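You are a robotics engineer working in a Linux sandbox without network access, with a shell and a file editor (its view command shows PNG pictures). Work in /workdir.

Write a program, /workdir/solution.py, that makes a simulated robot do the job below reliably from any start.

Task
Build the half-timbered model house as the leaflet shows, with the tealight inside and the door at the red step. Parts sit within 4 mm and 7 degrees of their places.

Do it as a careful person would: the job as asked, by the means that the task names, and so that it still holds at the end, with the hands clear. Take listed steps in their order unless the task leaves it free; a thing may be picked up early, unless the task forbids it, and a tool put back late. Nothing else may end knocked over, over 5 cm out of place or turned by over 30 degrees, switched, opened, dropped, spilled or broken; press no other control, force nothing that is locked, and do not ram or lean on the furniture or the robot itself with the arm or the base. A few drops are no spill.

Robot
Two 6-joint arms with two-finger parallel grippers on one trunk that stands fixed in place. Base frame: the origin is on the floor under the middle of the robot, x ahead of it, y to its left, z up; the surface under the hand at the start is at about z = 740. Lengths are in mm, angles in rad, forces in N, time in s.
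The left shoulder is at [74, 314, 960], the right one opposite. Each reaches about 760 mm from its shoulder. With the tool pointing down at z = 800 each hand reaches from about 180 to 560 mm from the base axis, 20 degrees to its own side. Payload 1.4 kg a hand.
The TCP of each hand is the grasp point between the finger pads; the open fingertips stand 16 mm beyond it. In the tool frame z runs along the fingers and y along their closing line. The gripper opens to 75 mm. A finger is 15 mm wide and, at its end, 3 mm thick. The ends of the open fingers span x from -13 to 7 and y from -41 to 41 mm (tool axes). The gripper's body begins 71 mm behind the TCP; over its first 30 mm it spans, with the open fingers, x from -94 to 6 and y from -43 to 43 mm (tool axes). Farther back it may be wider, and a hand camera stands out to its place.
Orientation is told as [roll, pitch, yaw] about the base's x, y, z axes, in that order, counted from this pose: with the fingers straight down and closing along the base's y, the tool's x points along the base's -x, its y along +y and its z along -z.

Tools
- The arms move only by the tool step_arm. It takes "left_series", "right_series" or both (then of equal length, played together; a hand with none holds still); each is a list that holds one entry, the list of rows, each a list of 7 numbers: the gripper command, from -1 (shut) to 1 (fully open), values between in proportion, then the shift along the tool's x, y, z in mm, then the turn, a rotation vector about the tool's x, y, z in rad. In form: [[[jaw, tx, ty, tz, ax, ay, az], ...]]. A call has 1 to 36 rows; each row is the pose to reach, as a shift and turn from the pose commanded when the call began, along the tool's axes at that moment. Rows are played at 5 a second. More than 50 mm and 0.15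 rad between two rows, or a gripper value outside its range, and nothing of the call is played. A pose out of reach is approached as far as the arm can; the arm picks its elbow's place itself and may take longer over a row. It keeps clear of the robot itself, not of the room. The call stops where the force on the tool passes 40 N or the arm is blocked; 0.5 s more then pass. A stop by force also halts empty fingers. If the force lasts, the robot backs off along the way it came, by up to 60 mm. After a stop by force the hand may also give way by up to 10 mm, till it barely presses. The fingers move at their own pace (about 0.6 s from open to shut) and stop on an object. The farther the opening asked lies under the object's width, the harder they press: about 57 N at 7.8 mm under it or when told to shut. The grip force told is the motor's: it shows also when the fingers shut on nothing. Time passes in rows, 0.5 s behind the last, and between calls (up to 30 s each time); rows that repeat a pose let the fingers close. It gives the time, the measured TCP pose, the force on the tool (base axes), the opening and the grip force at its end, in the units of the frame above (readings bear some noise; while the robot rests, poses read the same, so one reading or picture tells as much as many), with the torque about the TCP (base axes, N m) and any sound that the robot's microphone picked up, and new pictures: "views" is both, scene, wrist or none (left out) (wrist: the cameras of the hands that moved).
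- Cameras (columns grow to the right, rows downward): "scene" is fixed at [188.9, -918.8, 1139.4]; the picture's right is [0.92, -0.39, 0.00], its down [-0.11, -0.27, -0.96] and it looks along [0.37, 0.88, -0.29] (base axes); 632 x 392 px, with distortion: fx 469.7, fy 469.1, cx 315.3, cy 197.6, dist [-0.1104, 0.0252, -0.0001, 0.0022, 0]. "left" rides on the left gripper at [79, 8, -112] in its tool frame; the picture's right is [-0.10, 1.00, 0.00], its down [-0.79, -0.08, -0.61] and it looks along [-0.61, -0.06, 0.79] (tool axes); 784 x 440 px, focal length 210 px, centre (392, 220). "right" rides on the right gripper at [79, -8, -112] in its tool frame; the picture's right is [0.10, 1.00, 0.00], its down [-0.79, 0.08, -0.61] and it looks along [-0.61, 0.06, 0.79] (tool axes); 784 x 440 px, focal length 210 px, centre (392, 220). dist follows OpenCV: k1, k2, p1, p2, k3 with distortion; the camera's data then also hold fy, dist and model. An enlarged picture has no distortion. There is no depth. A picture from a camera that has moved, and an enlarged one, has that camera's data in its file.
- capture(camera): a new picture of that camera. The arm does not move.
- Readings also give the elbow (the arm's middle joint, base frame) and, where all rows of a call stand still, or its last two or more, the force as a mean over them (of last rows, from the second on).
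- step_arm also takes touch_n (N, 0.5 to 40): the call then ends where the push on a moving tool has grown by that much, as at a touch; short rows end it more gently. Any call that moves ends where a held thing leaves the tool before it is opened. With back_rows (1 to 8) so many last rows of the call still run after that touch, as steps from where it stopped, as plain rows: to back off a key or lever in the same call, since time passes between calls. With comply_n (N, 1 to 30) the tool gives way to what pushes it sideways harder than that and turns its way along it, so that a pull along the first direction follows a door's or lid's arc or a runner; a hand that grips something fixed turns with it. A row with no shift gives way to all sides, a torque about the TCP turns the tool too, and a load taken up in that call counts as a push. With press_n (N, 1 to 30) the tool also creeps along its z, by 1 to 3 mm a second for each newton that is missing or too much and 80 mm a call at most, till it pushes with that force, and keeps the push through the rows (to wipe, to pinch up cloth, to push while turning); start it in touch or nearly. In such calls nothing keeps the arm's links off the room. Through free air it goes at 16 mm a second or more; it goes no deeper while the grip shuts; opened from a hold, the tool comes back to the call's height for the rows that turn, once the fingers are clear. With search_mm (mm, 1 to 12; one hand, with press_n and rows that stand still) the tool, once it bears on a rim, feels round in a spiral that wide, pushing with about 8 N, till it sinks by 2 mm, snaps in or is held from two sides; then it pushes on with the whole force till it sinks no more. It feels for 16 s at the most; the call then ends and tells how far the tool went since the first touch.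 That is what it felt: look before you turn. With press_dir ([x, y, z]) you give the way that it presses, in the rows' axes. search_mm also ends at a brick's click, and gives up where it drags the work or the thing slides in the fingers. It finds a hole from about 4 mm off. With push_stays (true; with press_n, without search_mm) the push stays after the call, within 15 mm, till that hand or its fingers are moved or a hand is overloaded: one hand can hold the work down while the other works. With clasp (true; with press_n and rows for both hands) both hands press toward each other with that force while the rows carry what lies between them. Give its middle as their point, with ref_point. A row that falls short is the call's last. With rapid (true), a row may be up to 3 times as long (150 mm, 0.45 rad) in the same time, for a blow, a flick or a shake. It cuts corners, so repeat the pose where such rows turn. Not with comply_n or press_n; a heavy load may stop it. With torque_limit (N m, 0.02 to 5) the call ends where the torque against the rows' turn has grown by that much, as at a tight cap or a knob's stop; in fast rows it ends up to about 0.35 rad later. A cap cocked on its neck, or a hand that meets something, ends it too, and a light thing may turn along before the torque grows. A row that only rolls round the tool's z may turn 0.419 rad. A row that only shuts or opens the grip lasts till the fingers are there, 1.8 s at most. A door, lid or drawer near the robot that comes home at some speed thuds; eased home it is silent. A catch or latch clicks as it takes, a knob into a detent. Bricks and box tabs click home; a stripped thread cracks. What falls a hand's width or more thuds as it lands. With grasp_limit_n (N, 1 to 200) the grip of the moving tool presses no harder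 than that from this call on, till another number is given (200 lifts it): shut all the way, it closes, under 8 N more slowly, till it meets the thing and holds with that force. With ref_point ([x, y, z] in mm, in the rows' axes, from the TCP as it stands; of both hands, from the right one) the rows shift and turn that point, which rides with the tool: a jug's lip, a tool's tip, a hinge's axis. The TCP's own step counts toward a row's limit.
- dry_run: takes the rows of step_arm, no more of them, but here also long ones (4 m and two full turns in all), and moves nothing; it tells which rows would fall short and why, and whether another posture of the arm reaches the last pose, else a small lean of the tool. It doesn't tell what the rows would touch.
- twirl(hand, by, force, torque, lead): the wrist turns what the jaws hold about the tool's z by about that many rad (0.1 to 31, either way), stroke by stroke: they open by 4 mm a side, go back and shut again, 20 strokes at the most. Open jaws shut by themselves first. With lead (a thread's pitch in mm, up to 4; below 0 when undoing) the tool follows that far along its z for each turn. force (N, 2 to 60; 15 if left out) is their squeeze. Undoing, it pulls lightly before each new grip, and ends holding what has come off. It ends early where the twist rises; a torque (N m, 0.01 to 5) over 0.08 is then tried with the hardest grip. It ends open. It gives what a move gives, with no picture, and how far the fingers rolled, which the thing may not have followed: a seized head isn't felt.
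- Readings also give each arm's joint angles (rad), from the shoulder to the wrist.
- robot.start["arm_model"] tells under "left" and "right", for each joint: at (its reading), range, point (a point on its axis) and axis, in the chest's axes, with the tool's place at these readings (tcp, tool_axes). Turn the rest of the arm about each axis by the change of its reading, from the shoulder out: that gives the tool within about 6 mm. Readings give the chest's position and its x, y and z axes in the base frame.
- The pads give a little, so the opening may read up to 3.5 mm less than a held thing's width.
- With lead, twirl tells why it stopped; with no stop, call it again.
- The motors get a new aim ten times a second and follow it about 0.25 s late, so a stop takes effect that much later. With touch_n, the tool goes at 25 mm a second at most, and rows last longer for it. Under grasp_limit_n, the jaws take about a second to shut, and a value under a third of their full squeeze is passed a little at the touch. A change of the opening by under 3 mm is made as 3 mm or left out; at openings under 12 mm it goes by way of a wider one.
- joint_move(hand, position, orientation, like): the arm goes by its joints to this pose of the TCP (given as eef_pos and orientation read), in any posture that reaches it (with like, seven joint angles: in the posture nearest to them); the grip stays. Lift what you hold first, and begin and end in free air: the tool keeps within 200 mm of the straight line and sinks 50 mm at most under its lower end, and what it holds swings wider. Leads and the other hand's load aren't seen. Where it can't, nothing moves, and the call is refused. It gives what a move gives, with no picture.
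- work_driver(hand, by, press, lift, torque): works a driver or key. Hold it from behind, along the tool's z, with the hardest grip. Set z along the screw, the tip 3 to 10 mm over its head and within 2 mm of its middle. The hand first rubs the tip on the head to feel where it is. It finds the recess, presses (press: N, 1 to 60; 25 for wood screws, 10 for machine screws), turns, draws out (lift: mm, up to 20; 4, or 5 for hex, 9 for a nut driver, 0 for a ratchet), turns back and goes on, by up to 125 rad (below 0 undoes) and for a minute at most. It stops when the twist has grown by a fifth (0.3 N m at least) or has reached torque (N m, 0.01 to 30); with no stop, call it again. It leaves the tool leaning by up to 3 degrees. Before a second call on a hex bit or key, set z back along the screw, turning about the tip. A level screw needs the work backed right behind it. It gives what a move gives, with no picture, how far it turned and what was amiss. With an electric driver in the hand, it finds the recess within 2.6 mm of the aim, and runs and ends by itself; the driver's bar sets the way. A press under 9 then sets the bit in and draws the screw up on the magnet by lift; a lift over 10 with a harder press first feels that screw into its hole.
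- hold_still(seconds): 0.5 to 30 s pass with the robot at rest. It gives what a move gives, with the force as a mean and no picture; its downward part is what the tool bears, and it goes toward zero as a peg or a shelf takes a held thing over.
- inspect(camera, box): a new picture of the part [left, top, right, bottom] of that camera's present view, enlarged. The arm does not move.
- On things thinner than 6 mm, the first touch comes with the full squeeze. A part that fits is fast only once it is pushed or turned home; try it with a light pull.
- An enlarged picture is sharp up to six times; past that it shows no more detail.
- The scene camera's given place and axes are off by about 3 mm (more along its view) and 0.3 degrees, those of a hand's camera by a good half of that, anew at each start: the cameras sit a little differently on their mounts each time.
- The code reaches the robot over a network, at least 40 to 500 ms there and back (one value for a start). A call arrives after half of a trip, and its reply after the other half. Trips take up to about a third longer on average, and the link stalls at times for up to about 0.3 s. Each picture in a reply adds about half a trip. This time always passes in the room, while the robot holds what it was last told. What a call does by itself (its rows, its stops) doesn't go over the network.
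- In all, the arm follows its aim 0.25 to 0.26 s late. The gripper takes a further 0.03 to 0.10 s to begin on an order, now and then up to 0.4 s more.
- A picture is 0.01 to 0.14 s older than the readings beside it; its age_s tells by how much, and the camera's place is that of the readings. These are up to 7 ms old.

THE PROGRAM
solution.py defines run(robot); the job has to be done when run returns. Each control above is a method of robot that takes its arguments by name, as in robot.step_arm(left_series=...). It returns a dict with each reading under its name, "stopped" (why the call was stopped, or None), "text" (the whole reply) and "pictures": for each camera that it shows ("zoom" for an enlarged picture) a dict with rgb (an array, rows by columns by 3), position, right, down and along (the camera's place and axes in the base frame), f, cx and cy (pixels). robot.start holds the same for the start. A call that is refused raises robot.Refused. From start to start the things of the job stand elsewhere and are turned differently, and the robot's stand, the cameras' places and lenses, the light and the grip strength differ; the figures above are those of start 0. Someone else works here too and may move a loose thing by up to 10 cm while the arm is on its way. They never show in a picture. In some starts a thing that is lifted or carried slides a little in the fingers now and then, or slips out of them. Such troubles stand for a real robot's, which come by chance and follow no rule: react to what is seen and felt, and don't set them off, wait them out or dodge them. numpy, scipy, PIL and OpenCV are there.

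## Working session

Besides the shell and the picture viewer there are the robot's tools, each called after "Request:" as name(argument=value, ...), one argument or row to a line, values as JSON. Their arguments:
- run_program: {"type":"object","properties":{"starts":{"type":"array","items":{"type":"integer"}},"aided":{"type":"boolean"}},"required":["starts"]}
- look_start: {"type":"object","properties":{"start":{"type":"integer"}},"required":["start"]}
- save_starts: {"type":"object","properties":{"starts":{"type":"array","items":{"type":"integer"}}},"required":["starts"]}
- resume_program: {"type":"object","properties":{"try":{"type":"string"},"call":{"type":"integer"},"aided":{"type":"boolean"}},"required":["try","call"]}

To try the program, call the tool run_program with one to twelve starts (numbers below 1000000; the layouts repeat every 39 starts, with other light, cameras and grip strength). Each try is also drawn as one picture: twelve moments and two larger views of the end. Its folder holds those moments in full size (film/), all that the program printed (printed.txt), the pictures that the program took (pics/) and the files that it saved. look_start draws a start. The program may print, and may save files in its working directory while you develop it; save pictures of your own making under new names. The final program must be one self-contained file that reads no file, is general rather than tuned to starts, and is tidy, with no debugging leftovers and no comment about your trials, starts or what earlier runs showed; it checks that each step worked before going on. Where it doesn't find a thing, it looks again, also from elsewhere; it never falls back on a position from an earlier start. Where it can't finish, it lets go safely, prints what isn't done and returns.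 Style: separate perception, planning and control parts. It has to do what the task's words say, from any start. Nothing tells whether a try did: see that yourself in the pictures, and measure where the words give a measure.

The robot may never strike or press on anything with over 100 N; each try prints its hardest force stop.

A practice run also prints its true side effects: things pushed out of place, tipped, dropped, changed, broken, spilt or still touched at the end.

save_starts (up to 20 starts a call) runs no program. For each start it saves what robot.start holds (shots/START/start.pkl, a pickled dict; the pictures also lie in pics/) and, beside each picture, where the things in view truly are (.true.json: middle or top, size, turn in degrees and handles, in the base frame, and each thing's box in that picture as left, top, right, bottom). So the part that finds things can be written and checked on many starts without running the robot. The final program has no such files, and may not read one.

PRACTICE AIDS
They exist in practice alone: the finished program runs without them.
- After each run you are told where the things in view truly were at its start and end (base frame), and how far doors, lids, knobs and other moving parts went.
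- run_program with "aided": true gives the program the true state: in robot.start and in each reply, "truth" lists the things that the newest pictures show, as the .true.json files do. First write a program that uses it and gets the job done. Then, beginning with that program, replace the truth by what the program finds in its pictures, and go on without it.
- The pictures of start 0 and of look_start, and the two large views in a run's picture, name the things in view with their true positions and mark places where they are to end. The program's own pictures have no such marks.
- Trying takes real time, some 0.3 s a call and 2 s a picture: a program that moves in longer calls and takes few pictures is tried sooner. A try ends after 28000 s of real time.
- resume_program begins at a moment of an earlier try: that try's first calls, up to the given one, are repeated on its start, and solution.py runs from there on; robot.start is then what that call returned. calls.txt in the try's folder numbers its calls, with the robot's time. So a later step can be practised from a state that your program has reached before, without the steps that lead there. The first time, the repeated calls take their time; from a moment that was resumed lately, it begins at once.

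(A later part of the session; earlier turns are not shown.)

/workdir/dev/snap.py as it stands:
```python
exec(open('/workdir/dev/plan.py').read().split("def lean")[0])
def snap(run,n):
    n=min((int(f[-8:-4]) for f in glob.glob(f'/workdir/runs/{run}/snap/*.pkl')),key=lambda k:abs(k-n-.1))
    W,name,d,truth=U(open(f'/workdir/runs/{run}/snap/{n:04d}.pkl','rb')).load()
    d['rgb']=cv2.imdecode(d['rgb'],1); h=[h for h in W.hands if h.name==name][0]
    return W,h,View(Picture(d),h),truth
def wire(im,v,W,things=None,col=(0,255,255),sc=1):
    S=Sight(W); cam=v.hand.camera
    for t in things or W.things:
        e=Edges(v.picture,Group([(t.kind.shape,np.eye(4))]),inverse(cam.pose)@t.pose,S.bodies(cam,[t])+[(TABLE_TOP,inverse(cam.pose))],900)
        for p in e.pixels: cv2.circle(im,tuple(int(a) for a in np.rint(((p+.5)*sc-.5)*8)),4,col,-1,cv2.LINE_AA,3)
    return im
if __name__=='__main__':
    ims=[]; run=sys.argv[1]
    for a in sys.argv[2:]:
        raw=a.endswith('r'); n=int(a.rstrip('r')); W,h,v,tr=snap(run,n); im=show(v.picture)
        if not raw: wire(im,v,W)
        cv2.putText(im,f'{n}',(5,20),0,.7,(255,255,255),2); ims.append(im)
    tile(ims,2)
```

```bash
cd /workdir && cat src/45_sight.py src/40_world.py
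```

```text
# ======================================================================
# Perception: keeping the world up to date from the hands' cameras
# ======================================================================

WORK_AREA = np.array([[110.0, -700.0], [950.0, 800.0]])
NO_FIT, POOR_FIT, GOOD_FIT, SURE_FIT, PLAIN_FIT = 0.33, 0.4, 0.5, 0.62, 0.72
GOOD_MATCH, SURE_MOVE = 0.3, 55.0
LEAST_DOUBT = spread([0.4] * 3, [0.3 * DEG] * 3)


def in_work_area(points):
    return ((points[:, :2] > WORK_AREA[0]) & (points[:, :2] < WORK_AREA[1])).all(-1)


def settled(kind, place, floors, eye):
    """The pose in which a thing rests on a height map, about where an eye sees it at another pose."""
    for _ in range(2):
        middle, points = apply(place, kind.shape.middle), apply(place, kind.hull.probes)
        levers = np.c_[np.ones(len(points)), points[:, 1] - middle[1], middle[0] - points[:, 0]]
        lows = points[:, 2] - look_up(floors, points)
        rise, *tilt = linprog([1, 0, 0], -levers, lows, bounds=[(None, None), (-0.4, 0.4), (-0.4, 0.4)]).x
        place = shifted(turned_about(place, middle, rot_exp([*tilt, 0])), rise * (eye - middle) / (eye - middle)[2])
    return place


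class View:
    """A picture from a hand's camera, with the readings that belong to it."""

    def __init__(self, picture, hand):
        self.picture, self.hand = picture, hand
        self.readings = hand.read_joints, hand.opening
        if hand.tint is None:
            hand.tint = table_tint(self.picture)

    def colours(self):
        return ColourView(self.picture, self.hand.tint)


class Sight:
    def __init__(self, world):
        self.world = world

    @contextlib.contextmanager
    def through(self, view):
        """Puts the hand where it was for this view, and gives its camera."""
        now = view.hand.read_joints, view.hand.opening
        self.world.take_readings(view.hand, *view.readings)
        yield view.hand.camera
        self.world.take_readings(view.hand, *now)

    def bodies(self, camera, without=()):
        """The robot and the known things, posed in a camera's frame."""
        back = inverse(camera.pose)
        out = [(thing.kind.shape, back @ thing.pose) for thing in self.world.things if thing not in without]
        for hand in self.world.hands:
            out += [(shape, back @ hand.pose @ place) for shape, place in hand_bodies(hand.opening, FINGER_SHADES)
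                    if shape is not CAMERA_MOUNT or camera is not hand.camera]
            out += [(LINK_BALL, back @ pose(centre)) for centre in link_balls(chain(hand.joints, hand.side)[0])[:-2]]
        return out + [(STAND, back)]

    def fit(self, view, thing, covariance=None, alone=False):
        """Fits a thing to a view, alone or with all that stands on it."""
        camera, riders = view.hand.camera, [] if alone else self.world.riders(thing)
        if covariance is None:
            covariance = 1.5 * self.world.doubt(thing, camera) + LEAST_DOUBT
        others = self.bodies(camera, [thing] + riders) + [(TABLE_TOP, inverse(camera.pose))]
        return fit_edges(view.picture, group_of(thing, riders), inverse(camera.pose) @ thing.pose, covariance, others)

    def extent(self, view, thing):
        """How many points on a thing's edges a view should show."""
        with self.through(view):
            return self.fit(view, thing).count

    def follow(self, view, thing, leeway=None, least=GOOD_FIT, margin=0.07, alone=False):
        """Measures a thing near where it is believed to be, or within some leeway.

        Tells whether it is there; None if too little of it shows.
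        """
        with self.through(view) as camera:
            fit = self.fit(view, thing, alone=alone)
            fewest = 90 if least >= SURE_FIT else 30
            if fit.count < fewest:
                return None
            if leeway is not None:
                wide = self.fit(view, thing, self.world.doubt(thing, camera) + leeway + LEAST_DOUBT, alone)
                if wide.count >= fewest and wide.quality > max(fit.quality + margin, least):
                    self.world.loosen(thing, leeway)
                    fit = wide
                elif fit.quality > SURE_FIT and self.world.odds_of_move(thing, camera, fit, leeway) > SURE_MOVE:
                    self.world.loosen(thing, leeway)
            if fit.quality >= least:
                self.world.absorb_fit(thing, camera, fit)
                return True
        return bool(self.world.riders(thing) and not alone and self.follow(view, thing, leeway, SURE_FIT, margin, True))

    def is_gone(self, views, thing):
        """Whether much of a thing should show in the views, and doesn't."""
        fits = []
        for view in views:
            with self.through(view):
                fits.append(self.fit(view, thing))
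            if fits[-1].count >= 90 and fits[-1].quality > NO_FIT:
                return False
        return max(fit.count for fit in fits) >= 150

    def candidates(self, view, thing, templates, allowed, boards):
        with self.through(view) as camera:
            known = self.bodies(camera, [thing] + self.world.riders(thing) + boards)
            floors = [(board.kind.shape, inverse(camera.pose) @ board.pose) for board in boards]
            view.colours.aim(camera.pose, silhouette(view.picture, known, 2), silhouette(view.picture, floors, 2))
            return [(score, place, view, camera.pose[:3, 3]) for template in templates
                    for score, place in view.colours.search(template, allowed)]

    def try_candidate(self, view, thing, place):
        """Fits a thing near a pose that its colours suggest; also gives the match of its colours there."""
        with self.through(view) as camera:
            self.world.reset(thing, None, place, lying_doubt(thing.kind, place))
            covariance = self.world.doubt(thing, camera)
            middle = thing.kind.shape.middle
            ray = unit(middle - apply(inverse(place), camera.pose[:3, 3]))
            across = (np.eye(3) - np.outer(ray, ray)) @ np.c_[np.eye(3), -skew(middle)]
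            told = np.vstack([across / 4.0, np.r_[0, 0, 0, place[2, :3]] * thing.kind.shape.radius / 5.0])
            return self.fit(view, thing, np.linalg.inv(np.linalg.inv(covariance) + told.T @ told))

    def has_room(self, view, thing, fit):
        """Whether a thing can be where a fit puts it, without reaching into others."""
        with self.through(view) as camera:
            others = [Body(each.kind.hull, each.pose) for each in self.world.things
                      if each.known and thing not in (each, each.support) and each.support not in self.world.hands]
            place = camera.pose @ fit.place
        if any(body.shape.depths(apply(body.back @ place, thing.kind.shape.middle)[None]).min() < 0 for body in others):
            return False
        return clearance([(thing.kind.hull, np.eye(4))], place[None], others, -5) >= -5

    def find(self, views, thing, allowed=in_work_area, boards=(), floors=None):
        """Searches the views for a thing on the table; gives how well it fits, or 0 if it wasn't found.

        With boards and a height map, it may also have fallen over, against something or onto something.
        """
        kind, before, group = thing.kind, (thing.support, thing.place), group_of(thing, self.world.riders(thing))
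        levels = {TABLE_Z} | {TABLE_Z + BOARD_TOPS[board.kind] for board in boards}
        templates = [Template(group, kind.lying(turn, level), 2 * np.pi / (len(kind.turns) if turn[2, 2] > 0.99 else 1))
                     for turn in [np.eye(3), *([*kind.falls, *kind.leanings] if boards else ())] for level in sorted(levels)]
        found = [each for view in views for each in self.candidates(view, thing, templates, allowed, list(boards))]
        found.sort(key=lambda each: -each[0])
        best = (0.0,)
        for score, place, view, eye in found[:10 + len(templates)]:
            if score < GOOD_MATCH * (0.85 if boards else 1) or score + 0.8 < best[0]:
                break
            guesses = [place @ pose(rotation=rot_z(turn)) for turn in (0, np.pi)[:1 + (kind in LOPSIDED)]]
            if boards:
                guesses += [rested for guess in guesses if gap(rested := settled(kind, guess, floors, eye), guess)[1] > 2 * DEG]
            for guess in guesses:
                fit = self.try_candidate(view, thing, guess)
                good = fit.quality > GOOD_FIT if guess[2, 2] > 0.999 else fit.quality > SURE_FIT and fit.count > 60
                if good and score + fit.quality > best[0] and self.has_room(view, thing, fit):
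                    best = score + fit.quality, guess, view, fit
        if len(best) == 1:
            self.world.reset(thing, *before, ON_TABLE)
            return 0.0
        _, place, view, fit = best
        with self.through(view) as camera:
            self.world.reset(thing, None, place, lying_doubt(kind, place))
            self.world.absorb_fit(thing, camera, fit)
        for other in views:
            if other is not view:
                self.follow(other, thing, least=GOOD_FIT + 0.1)
        return fit.quality

    def pick_turn(self, views, thing, turns):
        """Turns a thing about its own z to where it explains the most edges."""
        place, merits = thing.place, np.zeros(len(turns))
        for (number, turn), view in itertools.product(enumerate(turns), views):
            thing.place = place @ pose(rotation=rot_z(turn))
            with self.through(view):
                edges = self.fit(view, thing, spread([0.8] * 3, [1 * DEG] * 3)).edges
            merits[number] += 0 if edges is None else edges.pitch * (edges.found - 0.3).sum() / view.picture.f
        self.world.reset(thing, thing.support, place @ pose(rotation=rot_z(turns[merits.argmax()])), spread([1.5] * 3, [2 * DEG] * 3))


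class Camera:
    """Takes enlarged pictures with a hand's camera."""

    def __init__(self, arm):
        self.arm, self.robot, self.world, self.hand = arm, arm.robot, arm.world, arm.hand
        self.full = Picture(self.robot.start["pictures"][self.hand.name])
        self.mount = inverse(forward(self.hand.read_joints, self.hand.side)) @ self.full.told
        self.hand.camera = self.world.add_camera(self.hand, self.mount, spread([2] * 3, [0.2 * DEG] * 3))

    def view(self, box):
        self.arm.come_to_rest()
        picture = Picture(self.robot.inspect(camera=self.hand.name, box=[int(edge) for edge in box])["pictures"]["zoom"])
        self.world.take_readings(self.hand, joints_for(picture.told @ inverse(self.mount), self.hand.side), self.hand.opening)
        return View(picture, self.hand)

    def wide_view(self):
        width, height = self.full.size
        return self.view(np.array([0.194, 0, 0.806, 0.614]) * (width, height, width, height))

    def view_of(self, points, margin=12.0):
        """A view that just holds some points, with a margin in mm."""
        local = apply(inverse(self.hand.camera.pose), points)
        local[:, 2] = np.maximum(local[:, 2], 30)
        pixels, rims = self.full.project(local), self.full.f * margin / local[:, 2:]
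        low, high = np.maximum((pixels - rims).min(0), 0), np.minimum((pixels + rims).max(0), self.full.size)
        half = self.full.size / 2 * np.clip(((high - low) / self.full.size).max(), 1 / 6, 1)
        middle = np.clip((low + high) / 2, half, self.full.size - half)
        return self.view(np.r_[middle - half, middle + half])
# ======================================================================
# Perception: one Kalman filter over the arms' errors and the poses of all things
# ======================================================================

OFFSET_ERROR = np.array([1.5, 3.5, 4.0, 3.0, 2.0, 1.5]) * DEG  # of each joint's reading
FLEX_ERROR = np.array([0.0, 2.0, 2.0, 2.0, 2.0, 0.0]) * DEG  # under the hand's weight
PLAY_ERROR = np.array([0.2, 0.12, 0.12, 0.12, 0.25, 0.25]) * DEG
ON_TABLE = spread(150, 150, 0.3, 0.1 * DEG, 0.1 * DEG, 1.0)
FALLEN = spread(150, 150, 3.0, 6 * DEG, 6 * DEG, 1.0)


def stands_on_table(kind, place):
    return place[2, 2] > 0.999 and abs(place[2, 3] - TABLE_Z - kind.stand) < 2


def lying_doubt(kind, place):
    """The doubt about a thing that lies somewhere, in its own axes."""
    axes = adjoint(pose(kind.shape.middle, place[:3, :3].T))
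    return axes @ (ON_TABLE if stands_on_table(kind, place) else FALLEN) @ axes.T


class Node:
    """A frame with an uncertain pose on its support: the room (None), a hand or a thing."""

    def __init__(self, support, place, slot):
        self.support, self.place, self.slot = support, place, slot

    @property
    def pose(self):
        return self.place if self.support is None else self.support.pose @ self.place

    def jacobian(self, size):
        """How the filter's states move the frame, as twists in the base frame."""
        out = np.zeros((6, size)) if self.support is None else self.support.jacobian(size)
        out[:, self.slot] += adjoint(self.pose)
        return out

    def correct(self, change):
        self.place = self.place @ twist_pose(change[self.slot])


class Thing(Node):
    def __init__(self, kind, support, place, slot):
        super().__init__(support, place, slot)
        self.kind, self.seat = kind, None  # its goal, once it is built in
        self.futile = set()  # the shoves that hardly moved it
        self.haunts = []  # the seats that it was last taken from and bound for
        self.fumbles = 0  # the tries to set it down since it was taken

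    @property
    def built(self):
        return self.seat is not None

    @property
    def known(self):
        return self.pose[2, 3] > 0


class Hand:
    """An arm's readings, and its offsets, flex and play, which lead from them to the truth."""

    def __init__(self, name, slot):
        self.name, self.side, self.slot = name, 1 if name == "right" else -1, slot
        self.errors = np.zeros(18)
        self.support = self.camera = self.tint = None
        self.read_joints, self.opening = np.zeros(6), FULL_OPENING
        self.snags = []  # the tool's poses at which a step went wrong

    def loads(self, q):
        """The lever that the hand's weight has on each joint, in 300 mm."""
        points, axes, tool = chain(q, self.side)
        arms = apply(tool, (-44, 0, -110))[..., None, :] - points
        return (arms[..., 0] * axes[..., 1] - arms[..., 1] * axes[..., 0]) / 300

    def effects(self, q):
        """The joint errors that each state causes in this posture."""
        return np.hstack([np.eye(6), np.diag(self.loads(q)), np.eye(6)])

    def error_at(self, q):
        return self.errors[:6] + self.loads(q) * self.errors[6:12] + self.errors[12:]

    def reading_for(self, q):
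        """What the joints read when they truly stand at these angles."""
        return q - self.error_at(q - self.error_at(q))

    def update(self):
        self.joints = self.read_joints + self.error_at(self.read_joints)
        self.pose = forward(self.joints, self.side)

    def jacobian(self, size):
        points, axes, _ = chain(self.joints, self.side)
        out = np.zeros((6, size))
        out[:, self.slot] = np.vstack([np.cross(points, axes).T, axes.T]) @ self.effects(self.read_joints)
        return out

    def correct(self, change):
        self.errors = self.errors + change[self.slot]
        self.update()


class World:
    def __init__(self):
        self.covariance = np.zeros((0, 0))
        self.nodes, self.things, self.hands = [], [], []

    def new_slot(self, covariance):
        size = len(self.covariance)
        self.covariance = np.pad(self.covariance, (0, len(covariance)))
        self.covariance[size:, size:] = covariance
        return slice(size, size + len(covariance))

    def add_hand(self, name):
        hand = Hand(name, None)
        covariance = spread(OFFSET_ERROR, FLEX_ERROR, PLAY_ERROR)
        # The tool is turned by degrees, but displaced by some millimetres only.
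        for q in (np.array([0.3, 0.4, 1.4, 1.3, 1.57, 0.0]), np.array([0.0, 0.9, 1.1, 0.7, 1.57, 0.0])):
            shift = tool_jacobian(q, hand.side)[:3] @ hand.effects(q)
            spreading = covariance @ shift.T
            covariance -= spreading @ np.linalg.solve(shift @ spreading + 7.0 ** 2 * np.eye(3), spreading.T)
        hand.slot = self.new_slot(covariance)
        self.nodes.append(hand)
        self.hands.append(hand)
        return hand

    def add_camera(self, support, place, covariance):
        self.nodes.append(Node(support, place, self.new_slot(covariance)))
        return self.nodes[-1]

    def add_thing(self, kind, support, place, covariance):
        self.things.append(Thing(kind, support, place, self.new_slot(covariance)))
        self.nodes.append(self.things[-1])
        return self.things[-1]

    def take_readings(self, hand, joints, opening):
        """After a move, the play in the joints is in part a new one."""
        travel = np.abs(joints - hand.read_joints)
        if travel.max() > 1e-4:
            kept = np.exp(-travel / 0.5 - 0.15 * np.minimum(travel / 0.004, 1))
            play = np.arange(hand.slot.stop - 6, hand.slot.stop)
            self.covariance[play] *= kept[:, None]
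            self.covariance[:, play] *= kept
            self.covariance[play, play] += (1 - kept ** 2) * PLAY_ERROR ** 2
            hand.errors[-6:] *= kept
        hand.read_joints, hand.opening = joints, opening
        hand.update()

    def relative_jacobian(self, node, other):
        """How the states move a frame against another, as twists in the frame itself."""
        size = len(self.covariance)
        return adjoint(inverse(node.pose)) @ (node.jacobian(size) - (0 if other is None else other.jacobian(size)))

    def doubt(self, node, other):
        jacobian = self.relative_jacobian(node, other)
        return jacobian @ self.covariance @ jacobian.T

    def loosen(self, node, covariance):
        self.covariance[node.slot, node.slot] += covariance

    def reset(self, node, support, place, covariance):
        """Forgets what was known of a pose."""
        node.support, node.place = support, place
        self.covariance[node.slot] = self.covariance[:, node.slot] = 0
        self.loosen(node, covariance)

    def hand_over(self, node, support):
        """Lets a thing ride on another support from now on, where it is."""
        change = np.eye(len(self.covariance))
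        change[node.slot] = self.relative_jacobian(node, support)
        node.place = node.pose if support is None else inverse(support.pose) @ node.pose
        node.support = support
        self.covariance = change @ self.covariance @ change.T

    def absorb(self, node, other, place, information, pull=None):
        """Takes in a measurement of a frame's pose in another frame."""
        pull = np.zeros(6) if pull is None else pull
        applied = np.zeros(len(self.covariance))
        for _ in range(4):
            jacobian = self.relative_jacobian(node, other)
            believed = node.pose if other is None else inverse(other.pose) @ node.pose
            miss = pose_twist(inverse(believed) @ place) + jacobian @ applied
            spreading = self.covariance @ jacobian.T
            gain = spreading @ np.linalg.inv(np.eye(6) + information @ jacobian @ spreading)
            change = gain @ (information @ miss + pull) - applied
            for each in self.nodes:
                each.correct(change)
            applied += change
            if np.abs(jacobian @ change * [1, 1, 1, 100, 100, 100]).max() < 1.5:
                break
        self.covariance -= gain @ information @ spreading.T
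        self.covariance = (self.covariance + self.covariance.T) / 2

    def absorb_fit(self, thing, camera, fit):
        self.absorb(thing, camera, fit.place, *fit.softened)

    def odds_of_move(self, thing, camera, fit, leeway):
        """How much likelier a fit is if the thing has moved within some leeway, as a logarithm."""
        information, pull = fit.softened
        told = information @ pose_twist(inverse(thing.pose) @ camera.pose @ fit.place) + pull

        def evidence(doubt):
            gain = np.eye(6) + information @ doubt
            return (told @ doubt @ np.linalg.solve(gain, told) - np.log(np.linalg.det(gain))) / 2

        return evidence(self.doubt(thing, camera) + leeway) - evidence(self.doubt(thing, camera))

    def riders(self, support):
        return [thing for thing in self.things if thing.support is support]

    def carriers(self, kind):
        """The built parts on which a kind of part comes to rest."""
        return [thing for thing in self.things if thing.built and kind in CARRIERS and thing.kind is CARRIERS[kind][0]]

    def seat_pose(self, kind, goal):
        """Where a part's goal lies, given how the parts that carry it really stand."""
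        carriers = self.carriers(kind) if goal.final else []
        if not carriers:
            return goal.pose
        meant, found = (np.vstack([apply(place, CARRIERS[kind][1]) for place in places])[:, :2] @ (1, 1j)
                        for places in zip(*((each.seat.place, each.place) for each in carriers)))
        turn = np.angle(np.vdot(meant - meant.mean(), found - found.mean()))
        shift = found.mean() - np.exp(1j * turn) * meant.mean()
        return goal.support.pose @ flat_pose(shift.real, shift.imag, 0, turn) @ goal.place


def group_of(thing, riders):
    return Group([(thing.kind.shape, np.eye(4))] + [(rider.kind.shape, rider.place) for rider in riders])
```

```bash
cd /workdir && seg(){ awk -v a=$2 -v b=$3 '$1>=a && $1<=b' runs/027_start$1/trace.txt | cut -c1-150; }; f(){ grep -v "q0.00" | grep -vE "fit (corner|wall|plaster|brick|door|window|timber|gable|teal|plinth|ridge)|view"; }; echo == 206; seg 206 1012 1050 | f; echo == 211;  seg 211 1072 1105 | f; python3 dev/snap.py 027_start206 620r 621r; cp v/m.png v/a.png; python3 dev/snap.py 027_start211 663r 664r; python3 -c "
import cv2,numpy as np
a=cv2.imread('/workdir/v/a.png');b=cv2.imread('/workdir/v/m.png');cv2.imwrite('/workdir/v/m.png',np.vstack([a,b]))"
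```

```text
== 206
1016.7 c611   press 13 to 3.7 f0 [1.1 2.7 5.2][-0.5 -0.3 -0.0] aim [0.0 2.2] [0.0 0.0] w 25.1
1018.7 c612   press 6 to 0.2 f0.0 [0.9 3.6 4.3][-0.8 -0.2 -0.3] aim [0.0 2.2] [0.0 0.0] w 25.1
1020.7 c613   press 6 to -0.7 f1.5 [1.5 5.6 2.1][-0.2 -0.5 -0.4] aim [0.0 2.2] [0.0 0.0] w 25.1
1022.7 c614   press 6 to -1.0 f1.5 [1.8 5.8 1.8][-0.3 -0.5 -0.4] aim [0.0 2.2] [0.0 0.0] w 25.1
1024.7 c615   press 6 to -1.0 f3.0 [2.6 5.8 0.9][-0.2 -0.9 -0.4] aim [0.0 2.2] [0.0 0.0] w 25.1
1026.7 c616   press 6 to -1.0 f0.7 [1.8 4.6 2.4][-0.5 -0.3 -0.4] aim [0.0 -0.4] [0.0 0.0] w 25.1
1028.8 c618   jaw 44 -> 44.0 grip 0.0
1030.4 c619   glide miss [-0.9 0.2 -1.5] w 44.0
1030.4 c621     fit roof half q0.41 n535 [2.1 -0.0 0.8][-0.6 -0.9 1.3]  
1030.4 c621     fit roof half q0.35 n387 [-0.1 -1.3 0.1][-0.9 -0.5 0.8]  
1030.4 c621     fit roof half q0.41 n535 [2.1 -0.0 0.8][-0.6 -0.9 1.3]  
1030.4 c621     fit roof half q0.86 n672 [2.4 -0.2 3.0][0.3 -2.1 0.2] wide 
1030.4 c621     fit roof half q0.83 n453 [0.1 0.9 0.3][-0.2 -0.2 -0.3]  
1030.4 c621 PRINT Setback: the roof half stands 4.3 mm and 2 degrees off.
1030.4 c621 TAKE roof half left (362,90,902 y112) cost 1.4 lean 15 slack 0 grip [0.0 -4.7 16.5] cpu 163
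1034.5 c622   travel right 2 [349 -341 961] w 74.5
1036.0 c623   travel left 2 [374 95 961] w 50.2
1036.0 c624     fit roof half q0.84 n560 [0.0 -0.6 -0.3][-0.1 0.1 -0.2]  
1036.0 c624     fit roof half q0.85 n560 [0.0 -0.6 -0.3][-0.1 0.1 -0.2] wide 
1038.6 c625   glide miss [-0.5 1.7 -0.1] w 50.2
1038.6 c626     fit roof half q0.84 n391 [0.1 -0.1 0.1][-0.2 0.0 0.1]  
1038.6 c626     fit roof half q0.84 n393 [0.1 -0.2 0.1][-0.2 0.0 0.2] wide 
1041.8 c627   settle miss [-0.4 0.1 1.2] [0.1 0.2 -0.3] sag [-0.1 0.0 0.4]
1043.2 c628   jaw 0 -> 25.1 grip 54.0
1044.8 c629   glide miss [0.2 0.8 1.2] w 25.1
1044.8 c629 SET roof half (360,87,900 y112) cost 0.1 lean 15 
1045.8 c630   travel left 2 [396 102 939] w 25.1
1048.5 c631   travel right 2 [378 -160 1101] w 74.5
1048.5 c632     fit roof half q0.81 n757 [-0.1 -0.3 0.4][0.3 0.3 0.1]  
1048.5 c632     fit roof half q0.81 n757 [-0.1 -0.4 0.4][0.3 0.3 0.1] wide 
1048.5 c633     fit roof half q0.80 n230 [0.0 -0.1 -0.4][-0.0 -0.1 -0.1]  
1048.5 c633     fit roof half q0.80 n230 [-0.1 0.0 -0.4][0.0 -0.1 -0.1] wide 
1048.5 c633   work [0.0 -0.9 32.6][0.7 -1.1 -0.4] seat [0.3 -0.6] sd [0.19 0.32 0.16 0.12 0.10 0.16]
== 211
1075.3 c653   press 13 to 3.7 f0 [2.6 4.0 5.2][0.5 -0.5 0.5] aim [0.0 2.2] [0.0 0.0] w 25.2
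1077.3 c654   press 6 to 0.2 f0.0 [4.7 4.5 3.7][0.4 -1.2 1.1] aim [0.0 2.2] [0.0 0.0] w 25.2
1077.3 c655     fit roof half q0.84 n632 [-0.0 0.4 -0.1][0.6 0.0 0.2]  
1077.3 c655     fit roof half q0.84 n634 [-0.0 0.4 -0.1][0.6 0.0 0.2] wide 
1077.3 c656     fit roof half q0.85 n355 [-0.2 -1.0 0.3][-0.8 -0.2 -0.2]  
1077.3 c656     fit roof half q0.86 n353 [0.0 -1.5 0.2][-0.8 -0.3 -0.2] wide 
1077.3 c656   work [5.4 0.6 5.9][0.5 -2.1 -0.0] seat [1.4 0.5] sd [0.14 0.20 0.16 0.11 0.08 0.10]
1082.8 c657   press 13 to 3.7 f0 [2.2 2.2 2.3][0.0 -0.4 0.3] aim [0.0 2.2] [0.0 0.0] w 25.2
1084.8 c658   press 6 to -1.0 f0.0 [1.7 3.9 0.1][0.6 -0.4 0.5] aim [0.0 2.2] [0.0 0.0] w 25.2
1086.7 c659   press 6 to -1.0 f0.7 [1.7 3.4 0.1][0.6 -0.5 0.4] aim [0.0 -0.4] [0.0 0.0] w 25.2
1088.9 c661   jaw 44 -> 44.2 grip 0.0
1090.5 c662   glide miss [-1.2 0.3 -2.4] w 44.2
1090.5 c664     fit roof half q0.86 n619 [2.2 0.8 0.1][1.2 0.0 -0.2]  
1090.5 c664     fit roof half q0.87 n281 [1.4 1.3 0.2][-0.0 -0.1 -1.6]  
1090.5 c664     fit roof half q0.86 n619 [2.2 0.8 0.1][1.2 0.0 -0.2]  
1090.5 c664     fit roof half q0.86 n618 [2.2 0.8 0.1][1.2 0.0 -0.2] wide 
1090.5 c664     fit roof half q0.84 n292 [-0.2 0.3 0.2][-0.9 -0.2 -0.8]  
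1090.5 c664 PRINT Setback: the roof half stands 3.8 mm and 1 degrees off.
1090.5 c664 TAKE roof half right (359,-109,900 y-1) cost 0.3 lean 26 slack 0 grip [0.0 -4.7 16.5] cpu 170
1095.3 c665   travel left 2 [365 329 1019] w 75.0
1098.1 c666   travel right 3 [360 -147 954] w 50.2
1098.1 c667     fit roof half q0.77 n518 [0.1 0.1 -0.5][0.4 0.1 0.1]  
1098.1 c667     fit roof half q0.77 n518 [0.1 0.1 -0.5][0.5 0.1 0.1] wide 
1100.8 c668   glide miss [0.8 -1.1 -2.0] w 50.2
1100.8 c669     fit roof half q0.77 n499 [0.1 0.1 -0.3][0.1 -0.0 0.0]  
1100.8 c669     fit roof half q0.76 n498 [0.1 0.2 -0.3][0.2 -0.0 0.0] wide 
1103.8 c670   settle miss [-0.6 -0.3 -0.8] [-0.0 -0.1 0.0] sag [0.1 0.1 0.2]
1105.0 c671   jaw 0 -> 25.3 grip 57.1
```

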